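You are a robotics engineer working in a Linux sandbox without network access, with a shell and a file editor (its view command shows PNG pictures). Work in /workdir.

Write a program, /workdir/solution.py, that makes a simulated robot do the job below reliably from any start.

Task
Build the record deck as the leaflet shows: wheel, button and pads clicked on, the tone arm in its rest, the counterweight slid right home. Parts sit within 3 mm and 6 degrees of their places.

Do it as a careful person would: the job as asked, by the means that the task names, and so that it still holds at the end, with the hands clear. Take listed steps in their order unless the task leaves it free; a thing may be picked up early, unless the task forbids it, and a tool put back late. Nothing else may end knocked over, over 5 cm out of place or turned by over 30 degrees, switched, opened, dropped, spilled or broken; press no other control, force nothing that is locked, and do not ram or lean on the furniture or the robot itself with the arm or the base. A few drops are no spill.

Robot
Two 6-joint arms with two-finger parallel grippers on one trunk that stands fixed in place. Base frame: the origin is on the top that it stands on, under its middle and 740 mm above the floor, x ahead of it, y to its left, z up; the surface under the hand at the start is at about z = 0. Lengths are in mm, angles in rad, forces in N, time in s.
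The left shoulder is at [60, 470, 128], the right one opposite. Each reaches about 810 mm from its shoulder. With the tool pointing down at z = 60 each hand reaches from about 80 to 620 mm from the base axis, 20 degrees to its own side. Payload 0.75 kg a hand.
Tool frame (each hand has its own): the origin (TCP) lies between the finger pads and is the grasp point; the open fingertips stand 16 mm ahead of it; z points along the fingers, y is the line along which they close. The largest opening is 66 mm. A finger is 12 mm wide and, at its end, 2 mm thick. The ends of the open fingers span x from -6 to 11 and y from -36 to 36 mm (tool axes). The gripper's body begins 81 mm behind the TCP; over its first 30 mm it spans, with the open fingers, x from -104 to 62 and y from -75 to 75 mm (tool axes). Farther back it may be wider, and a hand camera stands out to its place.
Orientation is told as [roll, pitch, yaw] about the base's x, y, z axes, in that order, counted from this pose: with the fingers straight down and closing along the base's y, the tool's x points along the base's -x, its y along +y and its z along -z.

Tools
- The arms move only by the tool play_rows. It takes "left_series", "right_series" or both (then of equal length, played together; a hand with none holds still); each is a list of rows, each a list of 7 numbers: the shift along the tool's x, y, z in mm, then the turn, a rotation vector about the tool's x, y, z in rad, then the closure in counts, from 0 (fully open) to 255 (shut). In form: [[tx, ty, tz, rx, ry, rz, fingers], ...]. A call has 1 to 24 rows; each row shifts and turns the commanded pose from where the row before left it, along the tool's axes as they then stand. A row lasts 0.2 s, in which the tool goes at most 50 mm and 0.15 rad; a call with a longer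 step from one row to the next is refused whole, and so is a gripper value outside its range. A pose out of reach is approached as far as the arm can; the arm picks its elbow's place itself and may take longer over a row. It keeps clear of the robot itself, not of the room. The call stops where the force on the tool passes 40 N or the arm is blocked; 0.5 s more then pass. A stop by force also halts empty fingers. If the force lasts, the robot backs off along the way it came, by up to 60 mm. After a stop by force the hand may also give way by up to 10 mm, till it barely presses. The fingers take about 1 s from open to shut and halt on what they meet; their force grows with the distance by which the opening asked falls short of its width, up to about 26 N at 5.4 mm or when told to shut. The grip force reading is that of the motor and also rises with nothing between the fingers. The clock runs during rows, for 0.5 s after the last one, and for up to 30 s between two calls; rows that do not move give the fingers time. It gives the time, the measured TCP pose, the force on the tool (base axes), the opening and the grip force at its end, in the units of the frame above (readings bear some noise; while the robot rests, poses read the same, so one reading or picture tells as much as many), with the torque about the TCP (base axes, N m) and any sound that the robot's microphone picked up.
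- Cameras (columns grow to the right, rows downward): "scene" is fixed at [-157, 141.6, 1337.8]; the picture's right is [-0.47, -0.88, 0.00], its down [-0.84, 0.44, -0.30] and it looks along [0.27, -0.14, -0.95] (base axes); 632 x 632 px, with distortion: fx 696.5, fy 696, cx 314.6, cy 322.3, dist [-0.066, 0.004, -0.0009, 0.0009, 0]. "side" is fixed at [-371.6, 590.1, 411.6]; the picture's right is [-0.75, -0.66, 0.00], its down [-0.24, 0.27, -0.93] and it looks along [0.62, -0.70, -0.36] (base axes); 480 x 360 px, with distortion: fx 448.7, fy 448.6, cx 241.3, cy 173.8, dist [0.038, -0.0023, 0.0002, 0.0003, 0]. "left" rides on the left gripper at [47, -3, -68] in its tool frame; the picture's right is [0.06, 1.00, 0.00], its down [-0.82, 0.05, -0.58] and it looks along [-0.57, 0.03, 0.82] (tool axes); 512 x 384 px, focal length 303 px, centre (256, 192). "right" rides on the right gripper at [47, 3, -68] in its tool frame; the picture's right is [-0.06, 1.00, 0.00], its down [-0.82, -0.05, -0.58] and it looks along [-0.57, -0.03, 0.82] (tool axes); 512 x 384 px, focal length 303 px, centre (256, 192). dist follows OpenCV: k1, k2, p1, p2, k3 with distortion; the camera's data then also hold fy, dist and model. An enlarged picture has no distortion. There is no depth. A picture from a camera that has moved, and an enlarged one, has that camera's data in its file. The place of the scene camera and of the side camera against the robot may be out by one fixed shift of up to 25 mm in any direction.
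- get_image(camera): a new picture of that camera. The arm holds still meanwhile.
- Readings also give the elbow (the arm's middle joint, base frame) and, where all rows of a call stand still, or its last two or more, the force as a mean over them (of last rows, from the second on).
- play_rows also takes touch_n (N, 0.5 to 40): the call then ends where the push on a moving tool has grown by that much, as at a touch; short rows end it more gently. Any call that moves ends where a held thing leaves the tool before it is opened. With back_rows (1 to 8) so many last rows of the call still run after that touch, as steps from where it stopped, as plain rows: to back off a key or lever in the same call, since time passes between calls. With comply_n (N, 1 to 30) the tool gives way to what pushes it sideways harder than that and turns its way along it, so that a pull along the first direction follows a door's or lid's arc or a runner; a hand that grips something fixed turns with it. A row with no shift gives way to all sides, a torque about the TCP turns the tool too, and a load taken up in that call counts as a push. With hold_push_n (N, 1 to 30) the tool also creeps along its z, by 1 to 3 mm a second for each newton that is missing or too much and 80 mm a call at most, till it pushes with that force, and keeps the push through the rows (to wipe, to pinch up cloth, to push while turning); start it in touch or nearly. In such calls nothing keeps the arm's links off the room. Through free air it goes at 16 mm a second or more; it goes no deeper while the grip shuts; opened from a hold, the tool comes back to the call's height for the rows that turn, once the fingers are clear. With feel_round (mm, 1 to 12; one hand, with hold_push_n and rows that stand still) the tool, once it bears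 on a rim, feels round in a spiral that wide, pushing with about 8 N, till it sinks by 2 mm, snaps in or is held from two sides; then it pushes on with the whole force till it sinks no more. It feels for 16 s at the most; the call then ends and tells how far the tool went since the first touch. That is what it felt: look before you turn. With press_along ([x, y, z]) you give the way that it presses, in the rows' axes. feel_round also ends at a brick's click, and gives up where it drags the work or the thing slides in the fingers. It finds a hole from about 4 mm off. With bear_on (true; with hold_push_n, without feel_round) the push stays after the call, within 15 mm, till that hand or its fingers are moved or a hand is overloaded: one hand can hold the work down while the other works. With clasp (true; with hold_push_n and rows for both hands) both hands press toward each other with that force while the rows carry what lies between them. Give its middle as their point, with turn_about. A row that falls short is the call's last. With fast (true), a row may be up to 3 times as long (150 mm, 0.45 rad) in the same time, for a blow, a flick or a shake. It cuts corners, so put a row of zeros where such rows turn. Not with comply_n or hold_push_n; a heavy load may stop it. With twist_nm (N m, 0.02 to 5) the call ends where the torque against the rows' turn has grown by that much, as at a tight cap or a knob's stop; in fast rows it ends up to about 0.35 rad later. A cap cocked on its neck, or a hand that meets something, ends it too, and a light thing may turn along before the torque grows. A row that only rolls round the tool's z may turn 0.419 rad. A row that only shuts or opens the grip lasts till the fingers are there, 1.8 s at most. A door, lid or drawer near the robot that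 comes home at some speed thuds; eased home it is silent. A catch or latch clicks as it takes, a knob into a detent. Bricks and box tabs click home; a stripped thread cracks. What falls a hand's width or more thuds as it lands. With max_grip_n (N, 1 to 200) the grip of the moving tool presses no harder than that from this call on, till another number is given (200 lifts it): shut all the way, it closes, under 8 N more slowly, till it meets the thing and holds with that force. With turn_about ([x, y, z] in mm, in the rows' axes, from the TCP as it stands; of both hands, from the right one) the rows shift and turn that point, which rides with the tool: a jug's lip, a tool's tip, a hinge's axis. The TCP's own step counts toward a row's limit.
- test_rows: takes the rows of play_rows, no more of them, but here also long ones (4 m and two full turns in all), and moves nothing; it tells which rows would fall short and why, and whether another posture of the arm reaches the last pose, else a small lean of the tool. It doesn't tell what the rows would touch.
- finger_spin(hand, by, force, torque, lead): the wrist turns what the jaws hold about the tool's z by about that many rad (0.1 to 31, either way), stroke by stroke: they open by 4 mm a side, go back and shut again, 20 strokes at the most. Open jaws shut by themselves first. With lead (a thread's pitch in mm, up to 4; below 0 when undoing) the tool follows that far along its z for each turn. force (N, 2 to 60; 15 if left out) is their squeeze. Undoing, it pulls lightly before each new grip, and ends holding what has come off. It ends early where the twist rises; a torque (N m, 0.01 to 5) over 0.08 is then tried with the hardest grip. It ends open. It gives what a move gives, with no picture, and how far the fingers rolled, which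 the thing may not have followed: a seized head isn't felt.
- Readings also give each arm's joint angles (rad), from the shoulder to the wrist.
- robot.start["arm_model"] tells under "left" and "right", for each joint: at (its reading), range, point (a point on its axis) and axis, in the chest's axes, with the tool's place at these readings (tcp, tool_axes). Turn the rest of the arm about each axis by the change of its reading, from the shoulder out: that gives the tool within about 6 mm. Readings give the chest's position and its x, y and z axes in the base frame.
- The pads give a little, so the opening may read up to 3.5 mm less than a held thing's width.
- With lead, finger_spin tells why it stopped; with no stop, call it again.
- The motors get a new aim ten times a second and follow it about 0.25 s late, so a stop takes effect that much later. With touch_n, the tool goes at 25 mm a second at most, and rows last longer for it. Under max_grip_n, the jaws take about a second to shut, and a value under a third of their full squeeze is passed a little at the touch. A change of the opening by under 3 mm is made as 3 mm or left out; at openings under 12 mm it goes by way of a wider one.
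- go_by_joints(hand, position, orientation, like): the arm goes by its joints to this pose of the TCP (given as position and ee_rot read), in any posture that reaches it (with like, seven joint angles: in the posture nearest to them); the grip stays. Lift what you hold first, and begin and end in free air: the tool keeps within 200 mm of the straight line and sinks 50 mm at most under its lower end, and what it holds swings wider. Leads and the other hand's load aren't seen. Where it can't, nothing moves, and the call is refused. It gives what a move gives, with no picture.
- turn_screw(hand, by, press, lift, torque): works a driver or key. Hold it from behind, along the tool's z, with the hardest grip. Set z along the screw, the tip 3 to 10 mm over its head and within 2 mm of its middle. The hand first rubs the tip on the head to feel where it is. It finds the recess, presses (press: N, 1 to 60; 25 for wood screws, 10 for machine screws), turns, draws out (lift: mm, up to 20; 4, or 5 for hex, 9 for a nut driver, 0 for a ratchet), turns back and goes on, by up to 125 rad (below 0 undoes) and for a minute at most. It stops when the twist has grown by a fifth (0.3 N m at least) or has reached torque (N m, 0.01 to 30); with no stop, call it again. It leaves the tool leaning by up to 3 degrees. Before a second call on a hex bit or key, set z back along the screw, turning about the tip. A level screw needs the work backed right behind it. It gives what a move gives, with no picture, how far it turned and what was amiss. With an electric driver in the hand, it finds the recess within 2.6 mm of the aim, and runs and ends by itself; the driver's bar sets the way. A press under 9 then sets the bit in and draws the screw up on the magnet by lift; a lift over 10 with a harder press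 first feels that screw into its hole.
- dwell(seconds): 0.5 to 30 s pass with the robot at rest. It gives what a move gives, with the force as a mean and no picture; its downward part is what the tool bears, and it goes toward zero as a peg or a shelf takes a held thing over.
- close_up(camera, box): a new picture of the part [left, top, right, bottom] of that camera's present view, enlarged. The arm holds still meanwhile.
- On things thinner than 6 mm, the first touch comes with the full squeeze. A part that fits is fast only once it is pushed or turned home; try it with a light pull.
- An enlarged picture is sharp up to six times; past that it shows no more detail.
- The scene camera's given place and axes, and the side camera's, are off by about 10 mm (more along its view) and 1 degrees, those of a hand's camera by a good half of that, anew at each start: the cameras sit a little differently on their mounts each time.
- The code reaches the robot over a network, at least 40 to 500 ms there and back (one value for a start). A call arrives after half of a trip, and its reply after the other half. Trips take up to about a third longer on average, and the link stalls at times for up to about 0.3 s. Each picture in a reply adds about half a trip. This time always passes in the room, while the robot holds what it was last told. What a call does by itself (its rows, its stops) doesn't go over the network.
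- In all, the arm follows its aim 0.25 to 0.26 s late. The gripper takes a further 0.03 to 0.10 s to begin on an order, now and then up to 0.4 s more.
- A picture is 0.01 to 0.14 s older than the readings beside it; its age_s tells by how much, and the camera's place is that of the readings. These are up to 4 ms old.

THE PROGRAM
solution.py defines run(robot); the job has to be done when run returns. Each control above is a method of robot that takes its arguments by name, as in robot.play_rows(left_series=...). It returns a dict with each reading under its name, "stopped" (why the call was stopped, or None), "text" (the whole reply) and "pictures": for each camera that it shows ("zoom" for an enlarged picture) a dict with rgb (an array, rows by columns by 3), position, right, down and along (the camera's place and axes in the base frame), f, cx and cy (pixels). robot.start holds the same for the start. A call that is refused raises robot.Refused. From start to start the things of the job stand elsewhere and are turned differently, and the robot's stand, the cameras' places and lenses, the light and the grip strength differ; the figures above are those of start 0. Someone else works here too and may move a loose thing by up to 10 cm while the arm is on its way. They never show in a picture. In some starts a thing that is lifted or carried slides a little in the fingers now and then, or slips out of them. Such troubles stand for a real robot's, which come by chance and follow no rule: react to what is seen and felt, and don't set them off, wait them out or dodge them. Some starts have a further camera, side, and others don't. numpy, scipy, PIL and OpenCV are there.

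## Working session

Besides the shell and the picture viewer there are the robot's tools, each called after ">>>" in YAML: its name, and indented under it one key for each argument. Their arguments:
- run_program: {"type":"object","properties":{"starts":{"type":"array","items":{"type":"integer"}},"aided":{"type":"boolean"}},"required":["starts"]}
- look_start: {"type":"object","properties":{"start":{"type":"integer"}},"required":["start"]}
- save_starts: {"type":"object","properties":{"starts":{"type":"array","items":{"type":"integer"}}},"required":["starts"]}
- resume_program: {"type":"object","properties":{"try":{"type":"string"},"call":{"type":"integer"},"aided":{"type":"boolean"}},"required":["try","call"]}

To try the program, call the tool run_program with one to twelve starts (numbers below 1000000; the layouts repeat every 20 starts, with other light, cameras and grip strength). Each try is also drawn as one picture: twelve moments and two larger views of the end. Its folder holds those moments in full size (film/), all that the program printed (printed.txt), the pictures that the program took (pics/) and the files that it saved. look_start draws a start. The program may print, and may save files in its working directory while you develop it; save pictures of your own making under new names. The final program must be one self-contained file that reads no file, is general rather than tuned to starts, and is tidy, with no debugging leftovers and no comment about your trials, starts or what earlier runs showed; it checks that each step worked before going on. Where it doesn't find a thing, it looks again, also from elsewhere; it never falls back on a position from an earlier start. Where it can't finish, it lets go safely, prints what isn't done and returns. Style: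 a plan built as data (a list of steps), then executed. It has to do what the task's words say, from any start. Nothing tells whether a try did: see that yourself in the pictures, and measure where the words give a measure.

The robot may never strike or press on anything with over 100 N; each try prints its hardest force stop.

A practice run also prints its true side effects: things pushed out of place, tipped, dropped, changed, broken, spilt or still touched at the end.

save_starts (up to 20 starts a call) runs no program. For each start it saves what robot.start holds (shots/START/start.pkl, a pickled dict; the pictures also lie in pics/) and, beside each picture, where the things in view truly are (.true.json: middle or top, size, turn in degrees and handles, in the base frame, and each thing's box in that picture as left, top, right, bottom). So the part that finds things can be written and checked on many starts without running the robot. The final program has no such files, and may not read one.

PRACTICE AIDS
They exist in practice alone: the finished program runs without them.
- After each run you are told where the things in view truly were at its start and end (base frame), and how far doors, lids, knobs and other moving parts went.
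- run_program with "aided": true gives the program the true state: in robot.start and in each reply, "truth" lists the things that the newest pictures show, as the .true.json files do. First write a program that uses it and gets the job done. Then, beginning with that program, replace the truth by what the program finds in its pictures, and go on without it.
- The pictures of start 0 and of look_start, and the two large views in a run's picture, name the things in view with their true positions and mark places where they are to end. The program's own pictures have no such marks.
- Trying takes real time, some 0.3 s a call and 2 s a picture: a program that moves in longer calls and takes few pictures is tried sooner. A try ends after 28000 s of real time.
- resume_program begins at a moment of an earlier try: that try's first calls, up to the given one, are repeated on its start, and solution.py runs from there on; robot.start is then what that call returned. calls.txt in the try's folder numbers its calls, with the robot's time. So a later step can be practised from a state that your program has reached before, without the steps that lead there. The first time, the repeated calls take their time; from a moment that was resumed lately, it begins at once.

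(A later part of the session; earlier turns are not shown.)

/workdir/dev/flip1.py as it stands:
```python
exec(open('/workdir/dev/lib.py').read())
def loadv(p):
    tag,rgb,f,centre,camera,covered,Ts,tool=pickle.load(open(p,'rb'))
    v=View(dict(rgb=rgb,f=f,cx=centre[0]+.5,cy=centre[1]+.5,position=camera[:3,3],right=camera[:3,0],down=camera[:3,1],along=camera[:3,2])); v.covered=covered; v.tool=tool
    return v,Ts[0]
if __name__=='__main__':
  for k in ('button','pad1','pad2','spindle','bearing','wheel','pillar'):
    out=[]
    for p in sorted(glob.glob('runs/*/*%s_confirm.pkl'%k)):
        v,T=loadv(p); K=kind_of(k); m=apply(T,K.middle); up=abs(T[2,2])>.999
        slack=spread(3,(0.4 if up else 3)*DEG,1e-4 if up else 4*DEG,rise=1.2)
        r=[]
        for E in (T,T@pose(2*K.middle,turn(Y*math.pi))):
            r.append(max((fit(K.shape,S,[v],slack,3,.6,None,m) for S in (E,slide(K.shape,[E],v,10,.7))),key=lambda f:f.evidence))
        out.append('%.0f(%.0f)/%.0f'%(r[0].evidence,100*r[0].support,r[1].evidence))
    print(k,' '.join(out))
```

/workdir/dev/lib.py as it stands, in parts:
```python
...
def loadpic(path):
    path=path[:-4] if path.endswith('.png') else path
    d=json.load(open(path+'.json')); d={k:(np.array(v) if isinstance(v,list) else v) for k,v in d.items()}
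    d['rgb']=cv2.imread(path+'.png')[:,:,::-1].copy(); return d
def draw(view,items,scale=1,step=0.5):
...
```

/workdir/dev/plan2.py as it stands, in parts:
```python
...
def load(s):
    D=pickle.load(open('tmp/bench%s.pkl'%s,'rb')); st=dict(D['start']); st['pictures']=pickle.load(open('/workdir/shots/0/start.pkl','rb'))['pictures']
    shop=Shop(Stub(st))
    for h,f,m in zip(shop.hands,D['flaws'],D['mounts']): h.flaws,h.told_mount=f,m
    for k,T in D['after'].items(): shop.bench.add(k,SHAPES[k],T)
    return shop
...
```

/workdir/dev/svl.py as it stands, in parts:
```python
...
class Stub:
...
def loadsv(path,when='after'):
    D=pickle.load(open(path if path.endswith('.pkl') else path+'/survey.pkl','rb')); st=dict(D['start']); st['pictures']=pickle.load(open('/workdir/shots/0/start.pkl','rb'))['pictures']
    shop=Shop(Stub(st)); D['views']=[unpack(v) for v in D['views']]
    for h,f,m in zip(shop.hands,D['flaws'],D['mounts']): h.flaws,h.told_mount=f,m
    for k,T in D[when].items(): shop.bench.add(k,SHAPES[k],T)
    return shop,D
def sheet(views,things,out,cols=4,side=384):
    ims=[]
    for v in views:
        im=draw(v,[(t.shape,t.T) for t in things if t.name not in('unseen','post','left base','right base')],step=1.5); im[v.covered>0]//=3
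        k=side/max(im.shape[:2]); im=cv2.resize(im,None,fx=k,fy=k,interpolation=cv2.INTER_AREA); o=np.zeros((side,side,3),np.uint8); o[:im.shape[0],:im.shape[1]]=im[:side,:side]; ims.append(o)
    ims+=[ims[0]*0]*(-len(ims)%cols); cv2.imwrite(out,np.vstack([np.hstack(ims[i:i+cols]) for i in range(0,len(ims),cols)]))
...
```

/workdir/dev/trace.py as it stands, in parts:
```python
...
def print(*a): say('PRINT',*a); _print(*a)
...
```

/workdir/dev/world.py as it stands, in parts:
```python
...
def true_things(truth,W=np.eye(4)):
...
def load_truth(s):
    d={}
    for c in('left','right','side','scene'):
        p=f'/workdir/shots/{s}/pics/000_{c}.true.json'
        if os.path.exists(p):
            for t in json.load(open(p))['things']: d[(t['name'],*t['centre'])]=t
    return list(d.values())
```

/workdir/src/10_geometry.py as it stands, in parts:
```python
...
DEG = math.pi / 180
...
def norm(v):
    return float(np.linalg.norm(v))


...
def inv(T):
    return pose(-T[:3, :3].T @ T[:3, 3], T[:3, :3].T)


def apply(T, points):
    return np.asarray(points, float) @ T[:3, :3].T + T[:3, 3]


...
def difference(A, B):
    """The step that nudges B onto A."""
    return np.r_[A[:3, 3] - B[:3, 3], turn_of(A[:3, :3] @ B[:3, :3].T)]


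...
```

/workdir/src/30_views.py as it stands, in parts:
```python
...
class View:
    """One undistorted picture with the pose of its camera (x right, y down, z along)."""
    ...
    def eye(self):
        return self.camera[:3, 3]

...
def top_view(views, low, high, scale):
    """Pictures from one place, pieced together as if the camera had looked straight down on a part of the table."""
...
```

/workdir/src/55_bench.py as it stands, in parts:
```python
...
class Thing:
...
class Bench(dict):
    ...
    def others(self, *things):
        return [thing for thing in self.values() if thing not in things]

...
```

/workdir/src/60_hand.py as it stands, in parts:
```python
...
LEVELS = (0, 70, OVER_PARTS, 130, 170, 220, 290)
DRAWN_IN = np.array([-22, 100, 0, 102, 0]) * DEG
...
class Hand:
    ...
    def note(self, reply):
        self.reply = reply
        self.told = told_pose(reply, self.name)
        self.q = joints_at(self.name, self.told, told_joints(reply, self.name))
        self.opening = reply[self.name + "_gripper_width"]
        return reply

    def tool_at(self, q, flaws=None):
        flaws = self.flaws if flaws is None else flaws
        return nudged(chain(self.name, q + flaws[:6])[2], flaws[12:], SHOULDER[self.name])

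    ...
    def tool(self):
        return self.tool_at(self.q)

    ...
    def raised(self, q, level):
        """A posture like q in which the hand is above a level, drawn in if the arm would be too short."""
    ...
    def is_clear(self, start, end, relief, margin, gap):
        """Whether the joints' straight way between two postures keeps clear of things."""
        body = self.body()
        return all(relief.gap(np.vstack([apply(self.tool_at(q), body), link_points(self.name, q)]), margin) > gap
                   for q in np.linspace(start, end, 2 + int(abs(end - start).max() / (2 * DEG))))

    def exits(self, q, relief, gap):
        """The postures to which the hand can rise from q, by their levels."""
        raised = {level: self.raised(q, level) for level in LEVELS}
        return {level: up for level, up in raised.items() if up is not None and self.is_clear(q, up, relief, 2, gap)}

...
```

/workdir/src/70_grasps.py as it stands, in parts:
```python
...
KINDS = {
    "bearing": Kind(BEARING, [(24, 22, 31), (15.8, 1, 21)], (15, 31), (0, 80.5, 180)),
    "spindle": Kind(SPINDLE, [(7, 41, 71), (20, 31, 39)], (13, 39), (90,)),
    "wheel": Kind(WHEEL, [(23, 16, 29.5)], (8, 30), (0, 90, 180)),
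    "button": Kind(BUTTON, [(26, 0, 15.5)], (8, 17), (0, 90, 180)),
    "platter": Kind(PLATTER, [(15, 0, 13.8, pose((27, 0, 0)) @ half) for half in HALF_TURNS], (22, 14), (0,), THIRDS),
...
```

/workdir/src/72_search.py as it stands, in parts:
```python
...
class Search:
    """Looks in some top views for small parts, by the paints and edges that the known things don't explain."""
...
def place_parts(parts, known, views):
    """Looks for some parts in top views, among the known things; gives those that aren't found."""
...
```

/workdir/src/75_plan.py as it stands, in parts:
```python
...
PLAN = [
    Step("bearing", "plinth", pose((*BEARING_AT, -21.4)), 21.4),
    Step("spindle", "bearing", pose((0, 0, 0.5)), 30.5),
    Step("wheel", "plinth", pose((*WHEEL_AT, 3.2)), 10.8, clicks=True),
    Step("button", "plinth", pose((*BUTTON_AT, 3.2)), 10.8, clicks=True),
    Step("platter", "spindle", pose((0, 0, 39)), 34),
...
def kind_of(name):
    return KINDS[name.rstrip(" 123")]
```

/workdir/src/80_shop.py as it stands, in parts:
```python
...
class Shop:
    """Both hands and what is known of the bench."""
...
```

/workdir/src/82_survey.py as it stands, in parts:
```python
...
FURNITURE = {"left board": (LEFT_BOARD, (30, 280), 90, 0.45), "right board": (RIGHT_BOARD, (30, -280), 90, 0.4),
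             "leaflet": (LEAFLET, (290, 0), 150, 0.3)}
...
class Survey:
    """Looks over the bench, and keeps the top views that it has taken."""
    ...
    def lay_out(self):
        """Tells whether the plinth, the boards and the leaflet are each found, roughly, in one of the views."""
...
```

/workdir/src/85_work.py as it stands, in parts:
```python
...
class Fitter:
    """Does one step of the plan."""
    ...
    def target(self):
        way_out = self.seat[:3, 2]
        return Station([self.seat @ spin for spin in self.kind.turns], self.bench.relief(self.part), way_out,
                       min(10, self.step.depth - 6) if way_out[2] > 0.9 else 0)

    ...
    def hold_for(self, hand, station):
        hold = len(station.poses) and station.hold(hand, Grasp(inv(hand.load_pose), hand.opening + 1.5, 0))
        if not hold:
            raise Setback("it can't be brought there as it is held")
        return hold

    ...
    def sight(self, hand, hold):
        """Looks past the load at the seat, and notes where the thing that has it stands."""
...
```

View /workdir/tmp/m.png

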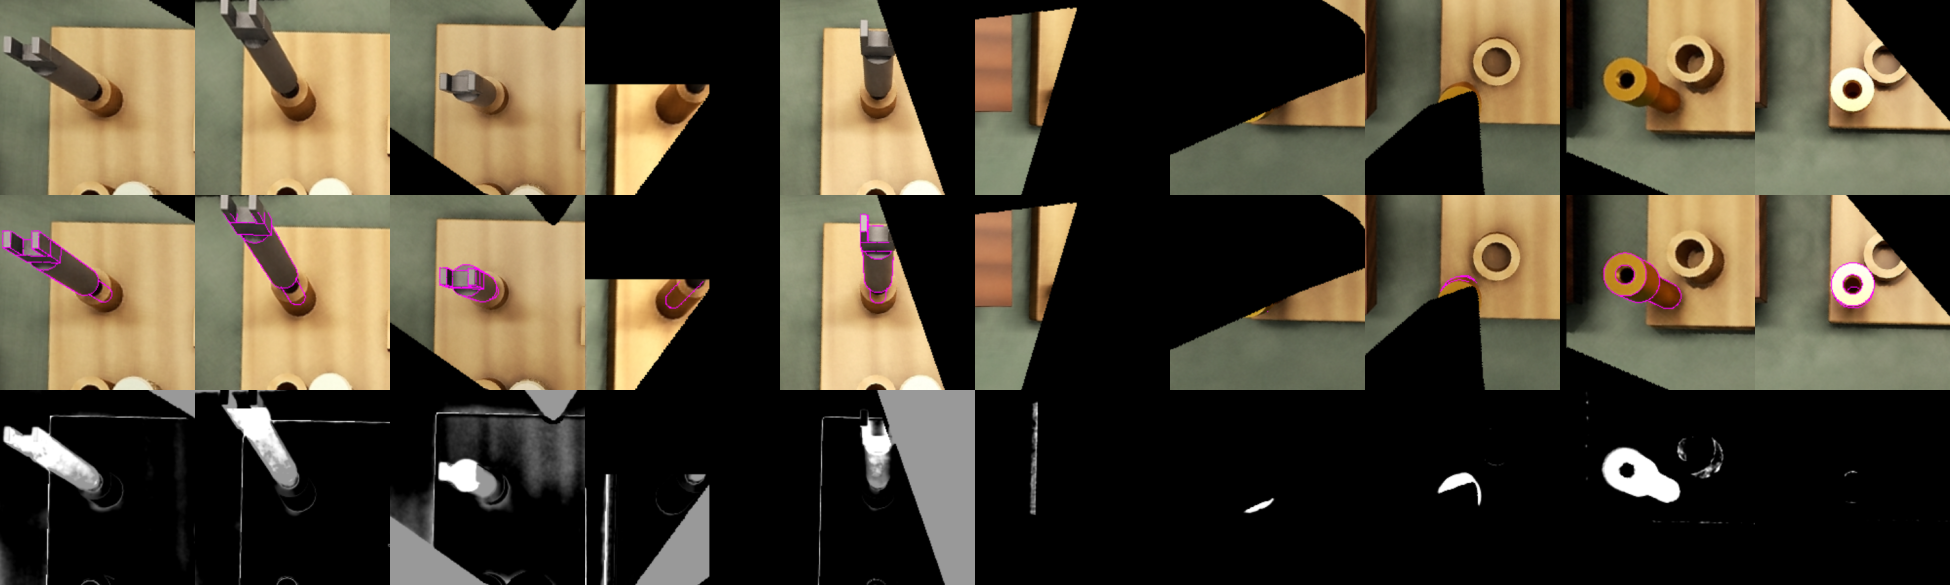

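```bash
cd /workdir && cat > tmp/p5.py <<'E'
__name__='x'; exec(open('/workdir/dev/svl.py').read())
NM={v:k for k,v in KINDS.items()}
shop,D=loadsv(sys.argv[1]); B=shop.bench; views=D['views'][:int(sys.argv[2])]
parts=[B.get(s.part) or Thing(s.part,kind_of(s.part).shape,None) for s in PLAN]; known=B.others(*parts,B.get('unseen'))
_f=Search.finds; _m=Search.measured
def finds(s,kind,n):
    L=[]; s.measured=lambda *a,**k:(L.append(_m(s,*a,**k)),L[-1])[1]; r=_f(s,kind,n); del s.measured
    if NM[kind] in sys.argv[3:]: print('  ',NM[kind],len(r),' '.join('%s%.0f/%.0f/%.0f'%(apply(f.T,kind.middle).round().astype(int),f.score,100*f.support,100*f.paint) for f in L))
    return r
Search.finds=finds; _p=Search.place_small
def ps(s,parts): r=_p(s,parts); print('pass',[p.name for p in r]); return r
Search.place_small=ps
print([p.name for p in place_parts(parts,known,views)])
E
python3 tmp/p5.py runs/039_start65 7 rest bearing | cut -c1-330 & python3 tmp/p5.py runs/039_start72 7 bearing | cut -c1-330 > tmp/a.txt; wait; cat tmp/a.txt
```

```text
   bearing 0 [ 495 -264   16]18/32/45 [ 498 -265   15]-3/24/35 [ 499 -266    9]13/34/41 [ 476 -266   24]1/26/31 [ 502 -264   16]2/26/38 [ 499 -263   18]-4/21/27 [ 498 -264   15]15/32/42 [ 502 -264    8]9/33/35 [ 487 -264   12]-3/23/32 [ 205 -261   13]12/46/34
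   rest 0 [568 237   5]-20/22/96 [566 231   4]-15/23/95 [579 237   7]-39/19/98 [560 237   7]-3/25/94 [575 229   7]-34/20/95 [574 237   7]-42/19/99 [545 247  33]-43/18/95 [549 244  28]-62/15/97 [586 237   4]-28/21/96
pass ['pillar', 'button', 'pad 1', 'pad 2', 'pad 3', 'spindle', 'weight', 'wheel']
   bearing 0 [ 309 -190   27]4/33/9 [ 308 -189   25]0/26/6 [294 346  21]-0/24/1 [ 369 -192   24]1/31/3 [ 368 -190   22]0/27/2 [441 278  22]0/34/1 [ 309 -193   22]1/30/6 [302 369  24]-0/23/1 [ 243 -149   21]-0/22/3 [ 235 -150   20]-0/23/5
   rest 0 [568 237   5]-20/22/96 [566 231   4]-15/23/95 [579 237   7]-39/19/98 [560 237   7]-3/25/94 [575 229   7]-34/20/95 [574 237   7]-42/19/99 [545 247  33]-43/18/95 [549 244  28]-62/15/97 [586 237   4]-28/21/96
pass []
['bearing', 'rest']
   bearing 0 [ 403 -275   27]-12/22/46 [ 401 -275   27]-14/19/41 [ 201 -185   19]-9/22/59 [ 202 -186   18]2/26/50 [ 199 -187   17]14/29/64 [ 198 -185   17]5/28/52 [ 193 -192   23]25/33/61 [ 193 -191   19]40/39/66 [ 196 -193   12]19/32/58 [ 402 -278   25]-7/22/39 [ 193 -192   18]35/35/65 [ 193 -193   18]4/27/50
pass ['spindle', 'pillar', 'rest', 'weight', 'pad 1', 'wheel', 'button', 'pad 2', 'pad 3']
   bearing 0 [ 201 -185   19]-9/22/59 [ 202 -186   18]2/26/50 [ 199 -187   17]14/29/64 [ 198 -185   17]5/28/52 [ 193 -192   23]25/33/61 [ 193 -191   19]40/39/66 [ 196 -193   12]19/32/58 [ 193 -192   18]35/35/65 [ 193 -193   18]4/27/50 [ 186 -199   25]1/25/42 [ 187 -198   27]1/26/41 [ 195 -194   22]19/30/59 [ 194 -196   23]4/28/4
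pass []
['bearing']
```

```bash
cd /workdir && cat > tmp/p6.py <<'E'
__name__='x'; exec(open('/workdir/dev/svl.py').read())
for p in sorted(glob.glob('runs/*/survey.pkl')):
    D=pickle.load(open(p,'rb')); s=int(p.split('start')[1].split('/')[0]); th=true_things(load_truth(s%20)); W=D['after']['plinth']@inv(th['plinth'].T)
    print(s,*[(k,(difference(D[w][k],W@th[k].T)/[1,1,1,DEG,DEG,DEG])[[0,1,5]].round().tolist()) for k,w in (('leaflet','before'),('leaflet','after'),('left board','after'),('right board','after'))])
shop,D=loadsv('runs/039_start65'); sheet([v for v in D['views'] if v.eye[0]>380][:4],[shop.bench['leaflet']],'tmp/m.png')
E
python3 tmp/p6.py; python3 - <<'E'
__name__='x'; exec(open('/workdir/dev/svl.py').read())
print([t for t in load_truth(5) if 'leaflet' in t['name']])
E
ls runs/039_start65/pics | head -5
```

```text
41 ('leaflet', [-8.0, -2.0, 0.0]) ('leaflet', [1.0, 1.0, 0.0]) ('left board', [0.0, 1.0, -0.0]) ('right board', [0.0, 0.0, -0.0])
43 ('leaflet', [-8.0, -3.0, 0.0]) ('leaflet', [-0.0, 0.0, 0.0]) ('left board', [-1.0, 1.0, 0.0]) ('right board', [1.0, -0.0, 0.0])
44 ('leaflet', [2.0, -4.0, -0.0]) ('leaflet', [-0.0, -0.0, 0.0]) ('left board', [-0.0, 1.0, 0.0]) ('right board', [-0.0, 0.0, -0.0])
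45 ('leaflet', [-8.0, -2.0, -1.0]) ('leaflet', [-1.0, -0.0, -0.0]) ('left board', [-0.0, 0.0, -0.0]) ('right board', [0.0, 0.0, -1.0])
48 ('leaflet', [5.0, 1.0, -0.0]) ('leaflet', [0.0, 1.0, -0.0]) ('left board', [-0.0, 1.0, 0.0]) ('right board', [-0.0, -1.0, -0.0])
51 ('leaflet', [-4.0, 1.0, 0.0]) ('leaflet', [0.0, -1.0, 0.0]) ('left board', [-0.0, -0.0, 0.0]) ('right board', [-0.0, -0.0, 0.0])
55 ('leaflet', [3.0, 1.0, 0.0]) ('leaflet', [1.0, -1.0, -0.0]) ('left board', [0.0, 0.0, 0.0]) ('right board', [0.0, -1.0, -0.0])
59 ('leaflet', [-2.0, -2.0, -0.0]) ('leaflet', [0.0, 1.0, 0.0]) ('left board', [-1.0, 0.0, 0.0]) ('right board', [0.0, 0.0, 0.0])
63 ('leaflet', [-4.0, 0.0, -0.0]) ('leaflet', [-1.0, -0.0, -0.0]) ('left board', [-0.0, 0.0, 0.0]) ('right board', [-0.0, -0.0, -0.0])
64 ('leaflet', [0.0, 3.0, -0.0]) ('leaflet', [-0.0, -0.0, -0.0]) ('left board', [-0.0, 1.0, 0.0]) ('right board', [-1.0, 0.0, -0.0])
65 ('leaflet', [-8.0, -39.0, 1.0]) ('leaflet', [-8.0, -39.0, 1.0]) ('left board', [-1.0, 1.0, -0.0]) ('right board', [1.0, 0.0, -0.0])
68 ('leaflet', [4.0, -1.0, -0.0]) ('leaflet', [1.0, 1.0, 0.0]) ('left board', [-1.0, 1.0, 0.0]) ('right board', [0.0, -1.0, -0.0])
72 ('leaflet', [3.0, 1.0, -0.0]) ('leaflet', [0.0, -1.0, 0.0]) ('left board', [0.0, 0.0, -0.0]) ('right board', [-0.0, -1.0, 0.0])
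78 ('leaflet', [1.0, -4.0, -1.0]) ('leaflet', [0.0, 0.0, -0.0]) ('left board', [43.0, -3.0, 0.0]) ('right board', [53.0, -3.0, -1.0])
[{'name': 'leaflet', 'centre': [608.0, 28.0, 133.0], 'size': [420.0, 193.0, 265.0], 'yaw': -89.0, 'tilt': 0, 'foot_top_z': [0.0, 265.0], 'box': [56, 64, 303, 296]}]
000_left.json
000_left.png
000_right.json
000_right.png
000_scene.json
```

View /workdir/tmp/m.png

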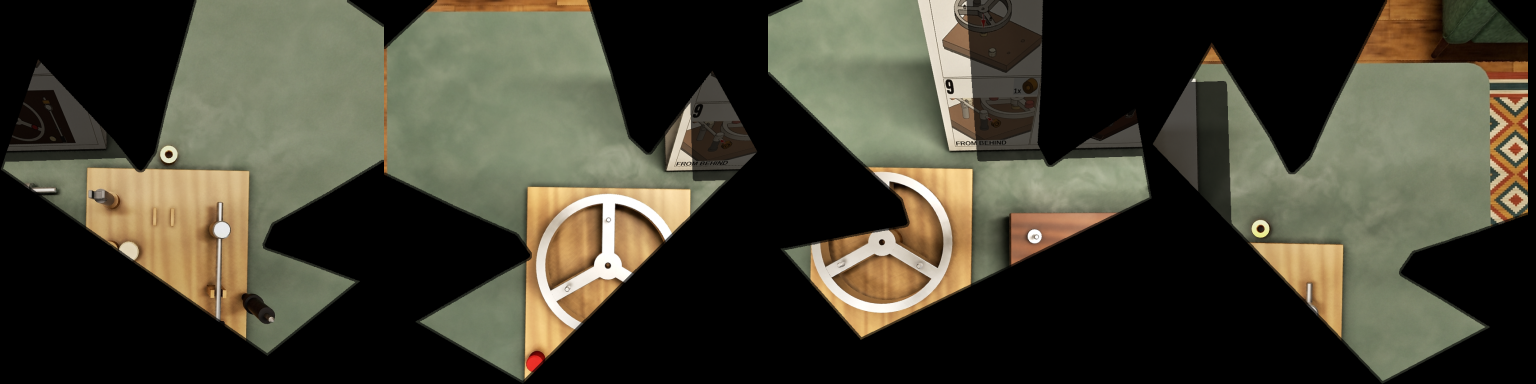

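```bash
cd /workdir && cat dev/ov1.py; ls runs/039_start78/pics | head -12 | tr '\n' ' '; python3 - <<'E'
__name__='x'; exec(open('/workdir/dev/svl.py').read())
shop,D=loadsv('runs/039_start78')
for w in('before','after'): print({k:D[w][k][:3,3].round().tolist() for k in('plinth','left board','right board','leaflet')})
print([t['centre'] for t in load_truth(18) if 'board' in t['name'] or 'plinth' in t['name']])
sheet(D['views'][:8],[shop.bench[k] for k in('left board','right board')],'tmp/m.png')
E
```

```text
exec(open('/workdir/dev/data.py').read())
_sw=sweep
def sweep(*a,**k):
    r=_sw(*a,**k); L.append(r); return r
for s in STARTS:
    D=data(s); shop=Shop(Stub(D)); S=Survey(shop); L=[]; t0=time.time()
    S.views=[top_view([View(D['whole'])],np.array([-50,-650]),np.array([1050,650]),.7)]
    ok=S.lay_out(); th=true_things(load_truth(s%20)); W=th['plinth'].T@inv(shop.bench['plinth'].T) if 'plinth' in shop.bench else np.eye(4)
    out=['%s s%.2f %s'%(k[:5],f.support,(difference((W if k!='plinth' else np.eye(4))@shop.bench[k].T,th[k].T)/[1,1,1,DEG,DEG,DEG])[[0,1,5]].round(0)) for k,f in zip(['plinth',*FURNITURE],L[1::2])]
    print(s,ok,' | '.join(out),'%.1fs'%(time.time()-t0))
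    v=S.views[0]; P=shop.bench['plinth'].T
    print('   false',[round(sweep(sh,sweep(sh,P@pose(o),[v],60,15*DEG,5).T,[v],30,4*DEG,3,rise=20).support,2) for sh,o in((PLINTH,(30,280,0)),(PLINTH,(30,-280,0)),(PLINTH,(300,0,0)),(LEFT_BOARD,(0,0,-38)),(RIGHT_BOARD,(0,0,-38)),(LEAFLET,(0,0,-38)))])
000_left.json 000_left.png 000_right.json 000_right.png 000_scene.json 000_scene.png 000_side.json 000_side.png 003_zoom.json 003_zoom.png 008_zoom.json 008_zoom.png {'plinth': [271.0, -34.0, 38.0], 'left board': [370.0, 225.0, 0.0], 'right board': [350.0, -320.0, -0.0], 'leaflet': [565.0, -63.0, -0.0]}
{'plinth': [271.0, -34.0, 38.0], 'left board': [348.0, 239.0, -0.0], 'right board': [350.0, -320.0, -0.0], 'leaflet': [564.0, -59.0, 0.0]}
[[270.0, -30.0, 26.0], [298.0, -313.0, 17.0], [300.0, 247.0, 14.0]]
```

View /workdir/tmp/m.png

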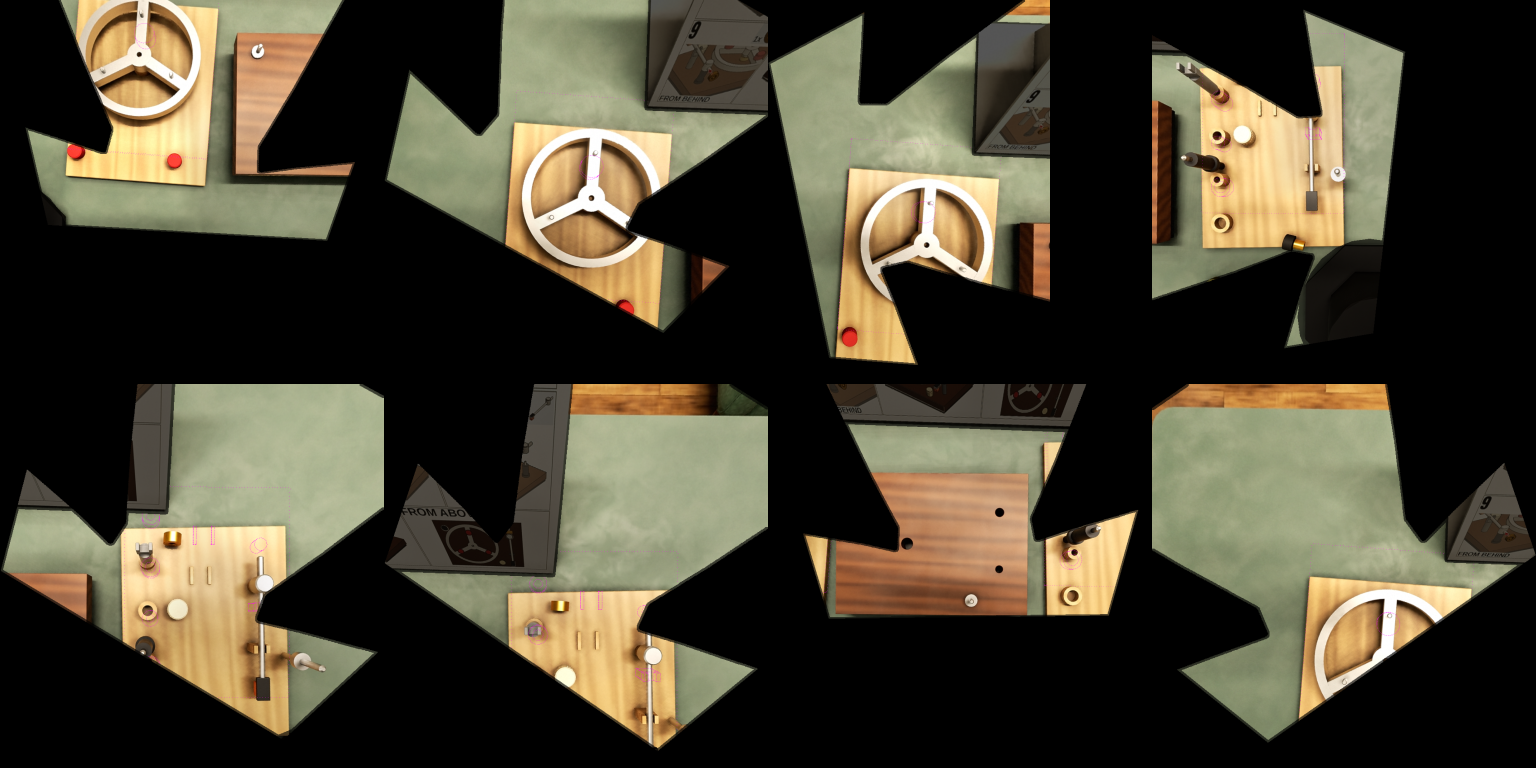

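```bash
cd /workdir && cat > dev/ov2.py <<'E'
# overview again from the scene close-up of runs
__name__='x'; exec(open('/workdir/dev/svl.py').read())
_sw=sweep
def sweep(*a,**k):
    r=_sw(*a,**k); L.append(r); return r
ims=[]
for run in sys.argv[1:]:
    s=int(run.split('start')[1]); shop=Shop(Stub(pickle.load(open('shots/0/start.pkl','rb')))); S=Survey(shop); L=[]
    p=sorted(glob.glob(run+'/pics/*_zoom.png'))[0]
    S.views=[top_view([View(loadpic(p))],np.array([-50,-650]),np.array([1050,650]),.7)]
    ok=S.lay_out(); th=true_things(load_truth(s%20)); W=th['plinth'].T@inv(shop.bench['plinth'].T) if 'plinth' in shop.bench else np.eye(4)
    print(s,ok,' | '.join('%s %s'%(k[:5],(difference((W if k!='plinth' else np.eye(4))@shop.bench[k].T,th[k].T)/[1,1,1,DEG,DEG,DEG])[[0,1,5]].round(0)) for k in['plinth',*FURNITURE] if k in shop.bench),[round(f.support,2) for f in L])
    ims.append(cv2.resize(draw(S.views[0],[(t.shape,t.T) for t in shop.bench.values()],step=1),None,fx=.8,fy=.8))
cv2.imwrite('tmp/m.png',np.hstack(ims[:2]))
E
python3 dev/ov2.py runs/039_start78 runs/039_start65
```

```text
78 False  [0.39, 0.43]
65 False plint [ 6. 22.  1.] | left  [ 4. -3. -1.] [0.45, 0.49, 0.36, 0.46, 0.31, 0.36]
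```

View /workdir/tmp/m.png

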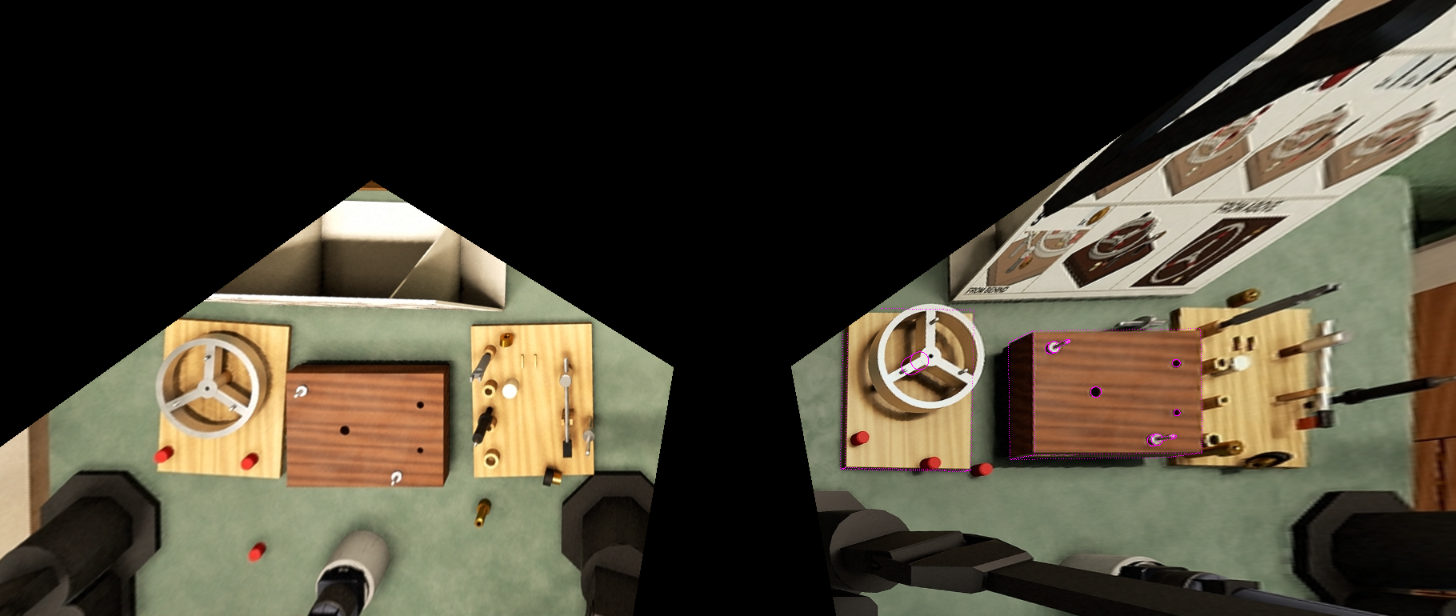

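```bash
cd /workdir && cat > dev/re.py <<'E'
# restore(run, call, step name[, snapshot number of the last inspect])
__name__='x'; exec(open('/workdir/dev/svl.py').read()); exec(open('/workdir/dev/flip1.py').read())
def restore(run,call,part,snap=None):
    shop,D=loadsv(run); calls=pickle.load(open(run+'/calls.pkl','rb')); B=shop.bench
    for st in PLAN:
        if st.part==part: break
        B[st.part].T=B[st.onto].T@st.seat; B.seated[st.part]=st
    for name,kw,r in calls[:call]:
        if 'left_position' in r:
            for h in shop.hands: h.note(r); h.aim=h.told
    f=Fitter(shop,st); hand=None
    if snap:
        v,T=loadv(glob.glob(run+'/v%03d_*.pkl'%snap)[0]); hand=min(shop.hands,key=lambda h:norm(h.tool[:3,3]-v.tool[:3,3])); hand.load,hand.load_pose=f.part,inv(v.tool)@T
    return shop,f,hand,calls
E
mv dev/re.py dev/rst.py; cat > tmp/p7.py <<'E'
exec(open('/workdir/dev/rst.py').read())
shop,f,h,calls=restore('runs/039_start72',136,'bearing',5)
hold=f.hold_for(h,f.target()); print('q',(h.q/DEG).round(),'tool',h.tool[:3,3].round(),h.tool[:3,2].round(2),'hold q',(hold.q/DEG).round())
def transit(goal,relief):
    print('goal',(goal/DEG).round(),h.tool_at(goal)[:3,3].round())
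    for name,q,gap in(('here',h.q,-4),('goal',goal,0)):
        for l in LEVELS:
            up=h.raised(q,l); print(name,l,None if up is None else ((up/DEG).round(),h.is_clear(q,up,relief,2,gap)))
    first,last=(np.r_[q[0],DRAWN_IN] for q in(h.q,goal))
    print([[h.is_clear(q,first,relief,m,22) for q in h.exits(h.q,relief,-4).values()] for m in(18,2)],[[h.is_clear(last,q,relief,m,22) for q in h.exits(goal,relief,0).values()] for m in(18,2)],h.is_clear(first,last,relief,2,22))
    sys.exit()
h.transit=transit; shop.park=lambda *a:0
f.sight(h,hold)
E
python3 tmp/p7.py; grep -n "== weight fit" -A22 runs/039_start64/log.txt | cut -c1-260; awk '/== bearing fit/,/== spindle fit/' runs/039_start78/log.txt | cut -c1-200
```

```text
q [104.  11. 118. -36.  68. 125.] tool [  93. -136.   67.] [ 0.62 -0.   -0.79] hold q [ 81.  40.  75. -40.  75. -68.]
goal [ 88.  45.  53. -38.  92. -75.] [205.  48. 111.]
here 0 (array([104.,  11., 118., -36.,  68., 125.]), True)
here 70 (array([104.,   8., 117., -35.,  72., 122.]), True)
here 100 (array([104.,   5., 114., -34.,  76., 119.]), True)
here 130 (array([104.,   2., 111., -34.,  80., 115.]), True)
here 170 (array([104.,  -0., 106., -33.,  87., 111.]), True)
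here 220 (array([104.,  -2.,  98., -33.,  94., 105.]), True)
here 290 (array([104.,  -2.,  85., -35., 105.,  97.]), False)
goal 0 (array([ 88.,  45.,  53., -38.,  92., -75.]), True)
goal 70 (array([ 88.,  45.,  53., -38.,  92., -75.]), True)
goal 100 (array([ 88.,  44.,  50., -38.,  95., -77.]), True)
goal 130 (array([ 88.,  44.,  45., -38.,  99., -81.]), True)
goal 170 (array([ 88.,  46.,  34., -40., 106., -87.]), True)
goal 220 (array([ 88.,  38.,  38., -40., 108., -90.]), True)
goal 290 (array([ 88.,  26.,  45., -42., 112., -93.]), False)
[[True, True, True, True, True, True], [True, True, True, True, True, True]] [[False, False, False, False, False, False], [False, False, False, False, False, False]] True
233:== weight fit_part clock 1075.2 cpu 209
234- confirm #647 s0.72 d(-0.7 0.3 1.5 -0.0 -0.4 0.0) v103  
235- inspect #652 s0.81 h8 d(0.7 -0.2 -1.0 -0.1 -2.6 -0.2) v104 open 21.8 
236-take #652  right cost 14.0 lean 42 w23 op41 short0 tool(8.1 0.0 14.5) 
237-inspect #656 s0.65 h8 d(0.4 -0.1 0.6 -0.0 3.3 0.6) v105 open 21.8 
238- settle #663  (-1.3 0.5 5.1) (-0.9 0.6 3.7) (-0.8 0.8 1.6) (-0.6 0.8 0.2) (1.0 0.1 -0.4) (1.4 -0.2 -0.1) 
239- inspect #665 s0.65 h9 d(-0.1 -0.0 -0.0 0.0 -0.2 -0.0) v106 open 21.8 
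240-slip_on #665  True (-0.5 -1.0 -4.0) F(1.3 1.0 -1.5) 
241-drive #670  (0.1 -0.8 15.7) (-0.0 -0.5 9.6) (1.3 -1.3 4.3) (1.0 -0.1 2.4) (0.1 -1.8 -1.7)3 F(4.5 1.4 1.3) 
242-let go at (-0.8 0.5 -1.6) rot(-2.9 -10.8 -169.2) F(4.5 1.4 1.3)
243-# 672 play_rows | right hand out of reach, approached as far as the arm can: row 6 (row 6: joint 5 at its end (1 is at the shoulder); short by 15.0 mm and 0.0 rad)
244-PRINT weight: the right arm fell short
245- # 676 play_rows | right hand out of reach, approached as far as the arm can: row 1 (row 1: joint 5 at its end (1 is at the shoulder); short by 4.0 mm and 0.017 rad)
246-back_off #676   !! the right arm fell short
247-PRINT weight: the right arm fell short
248-back_off #678   
249-face #680   
250- refit #682 s0.44 d(0.7 -0.3 -0.0 -0.0 -0.0 0.6) v107 rot(-0.0 -0.0 1.1) 
251-standing_out #682 s0.77 d(0.4 -0.4 0.1 0.0 -0.3 0.7) v108 0.4 
252-  approach #685  right cost 0.2 q(52.8 18.0 89.2 -0.0 73.2 -40.7) 
253-  settle #689  (-0.5 -0.7 6.6) (-0.3 -0.8 6.9) (-0.4 -0.4 7.2) (0.1 -0.0 7.5) 
254- pinch #691   
255-squeeze #694   
== bearing fit_part clock 215.7 cpu 156
 confirm #152 s0.58 d(-0.4 1.0 0.1 -0.2 -0.6 -0.0) v1  
 inspect #157 s0.53 h8 d(0.2 0.1 -0.2 0.3 0.0 -0.0) v2 open 14.8 
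take #157  right cost 8.4 lean 130 w16 op34 short2 tool(-8.7 0.0 4.3) 
 let go at (-155.9 -221.6 -5.6) rot(20.4 78.7 -24.2) F(1.0 -1.1 -1.8)
 confirm #163 s0.55 d(-1.5 0.7 0.0 0.4 0.9 0.7) v3  
set_down #163   
 confirm #168 s0.66 d(0.5 -1.5 -0.2 -0.3 -0.5 0.1) v4  
 inspect #173 s0.66 h8 d(0.3 0.5 -0.5 -0.2 -0.7 -1.0) v5 open 22.9 
take #173  right cost 9.4 lean 42 w24 op42 short4 tool(6.1 0.0 31.8) 
refit #178 s0.84 d(0.6 -0.3 0.0 0.0 0.0 0.3) v6 rot(0.0 0.0 -0.3) 
inspect #180 s0.78 h9 d(-0.4 0.1 0.1 -0.1 -0.1 0.0) v7 open 22.9 
 settle #185  (0.1 -0.4 4.4) (0.2 0.4 5.0) (0.2 -0.8 5.0) (0.3 -0.0 4.1) 
slip_on #188  False (-0.3 0.2 1.0) (0.5 -0.5 0.5) (0.8 -0.2 0.4) F(-1.1 1.0 0.0) 
inspect #190 s0.78 h9 d(-0.1 -0.1 0.1 -0.1 0.1 -0.0) v8 open 22.9 
refit #194 s0.83 d(-0.3 0.2 0.0 0.0 -0.0 0.0) v9 rot(0.0 0.0 -0.3) 
inspect #196 s0.78 h9 d(-0.0 -0.0 0.0 -0.1 0.0 0.0) v10 open 22.9 
 settle #198  (0.1 0.4 5.7) 
slip_on #201  False (0.2 0.0 0.7) (1.0 -0.6 0.0) (1.1 -0.6 -0.2) F(-0.7 0.2 0.2) 
inspect #203 s0.78 h9 d(-0.0 -0.0 -0.0 0.0 0.0 0.0) v11 open 22.9 
refit #207 s0.85 d(-0.2 0.1 0.0 0.0 0.0 -0.1) v12 rot(0.0 0.0 -0.3) 
inspect #209 s0.77 h9 d(-0.0 0.0 0.0 0.0 0.1 -0.0) v13 open 22.9 
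 settle #212  (0.5 0.6 6.0) (-0.3 0.1 5.5) 
slip_on #215  False (-0.7 0.3 1.4) (-0.5 -0.3 1.2) (-0.8 0.0 1.2) F(-0.9 -0.7 0.7) 
inspect #217 s0.78 h9 d(-0.0 -0.0 0.0 -0.0 0.0 -0.0) v14 open 22.9 
refit #221 s0.84 d(-0.1 0.3 0.0 0.0 0.0 0.1) v15 rot(0.0 0.0 -0.2) 
inspect #223 s0.77 h9 d(-0.0 0.0 0.0 0.0 0.1 -0.0) v16 open 22.9 
 settle #228  (-0.6 0.5 6.7) (-0.6 -0.0 7.2) (-0.0 -0.5 6.9) (-0.0 -0.1 7.1) 
slip_on #231  False (-0.0 -0.7 0.3) (0.2 -0.9 0.1) (0.3 -1.0 -0.1) F(0.8 5.4 2.3) 
inspect #233 s0.76 h9 d(-0.0 -0.0 0.0 -0.0 0.0 -0.0) v17 open 22.9 
refit #237 s0.84 d(0.1 0.5 0.0 0.0 -0.0 0.0) v18 rot(0.0 -0.0 -0.2) 
inspect #241 s0.77 h9 d(0.0 -0.0 0.0 -0.0 -0.0 -0.0) v19 open 22.9 
 settle #247  (0.5 0.2 4.6) (0.4 0.5 4.6) (0.4 0.1 4.7) (-0.5 -0.0 5.6) (-0.3 -0.1 5.8) 
slip_on #250  False (-0.4 -0.5 1.3) (-0.4 -0.7 1.2) (-0.5 -0.7 1.2) F(-0.4 -4.3 -0.1) 
inspect #252 s0.75 h9 d(-0.0 -0.0 0.0 -0.1 0.0 0.0) v20 open 22.9 
refit #256 s0.84 d(-0.1 0.1 0.0 0.0 0.0 0.0) v21 rot(0.0 -0.0 -0.2) 
inspect #258 s0.78 h9 d(0.0 -0.0 0.0 -0.0 0.0 0.0) v22 open 22.9 
 settle #262  (0.6 0.2 5.6) (0.5 -0.2 6.2) (-0.3 0.2 7.0) 
slip_on #265  False (-0.3 -1.4 1.3) (-0.4 -1.3 1.4) (-0.7 -1.3 1.3) F(-0.4 1.0 2.0) 
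inspect #267 s0.77 h9 d(0.0 -0.0 -0.0 -0.0 0.0 0.0) v23 open 22.9 
PRINT bearing: it doesn't slip onto its seat
back_off #271   
inspect #272 s0.81 h9 d(0.0 -0.0 -0.0 -0.0 0.0 0.0) v24 open 22.9 
refit #275 s0.84 d(-0.2 0.3 0.0 0.0 0.0 -0.0) v25 rot(0.0 -0.0 -0.2) 
inspect #277 s0.78 h9 d(0.0 -0.0 0.0 -0.0 -0.0 -0.0) v26 open 22.9 
 settle #282  (0.2 -0.9 8.0) (0.2 -0.9 8.1) (0.1 -1.2 8.8) (-0.0 0.2 8.3) 
slip_on #285  False (-0.4 1.1 1.1) (-0.4 1.0 0.9) (-0.3 0.7 0.9) F(-0.4 0.9 1.2) 
inspect #287 s0.79 h9 d(-0.1 -0.0 0.0 -0.0 0.1 -0.0) v27 open 22.9 
refit #291 s0.82 d(-0.2 0.3 0.0 0.0 -0.0 -0.0) v28 rot(0.0 -0.0 -0.2) 
inspect #293 s0.79 h9 d(-0.0 -0.0 0.0 -0.0 0.0 -0.0) v29 open 22.9 
 settle #296  (-1.1 0.4 7.8) (0.2 0.0 7.9) 
 inspect #300 s0.74 h9 d(-0.0 -0.0 0.0 -0.0 0.0 -0.0) v30 open 22.9 
slip_on #300  True (0.8 -0.1 0.3) (1.0 -0.5 -1.4) (0.9 -0.5 -1.8) F(-0.7 2.9 0.8) 
drive #308  (1.2 -1.0 15.4) (1.5 -1.2 14.2)5 (1.5 -1.7 12.1)8 (1.3 -1.4 10.0)8 (0.8 -1.7 8.8)9 (0.3 -1.7 4.6)12 (0.1 -1.7 3.5)10 (-0.0 -1.3 -0.1)13 F(1.5 1.8 9.9) 
let go at (2.3 -1.1 4.1) rot(-6.8 6.6 166.4) F(1.5 1.8 9.9)
standing_out #311 s0.82 d(-1.0 0.1 11.9 -2.1 3.0 -0.0) v31 11.9 
 approach #316  left cost 0.1 q(-65.5 36.2 65.6 2.0 80.3 0.3) 
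 settle #317  (0.0 -0.2 5.5) 
 drive #329  (0.0 0.5 25.8) (0.6 0.4 24.4) (0.7 -0.2 23.8)4 (0.7 -0.8 23.2)8 (0.4 -0.9 18.3)12 (0.5 -0.8 17.3)9 (0.7 -0.8 13.8)12 (0.7 -0.9 12.6)11 (0.7 -0.9 12.6)14 (0.7 -0.9 12.6)19 (0.6 -0.9 12.7)2
press #330   
standing_out #331 s0.79 d(-0.8 0.9 0.1 -0.1 -0.4 -0.0) v32 0.1 
== spindle fit_part clock 557.9 cpu 195
```

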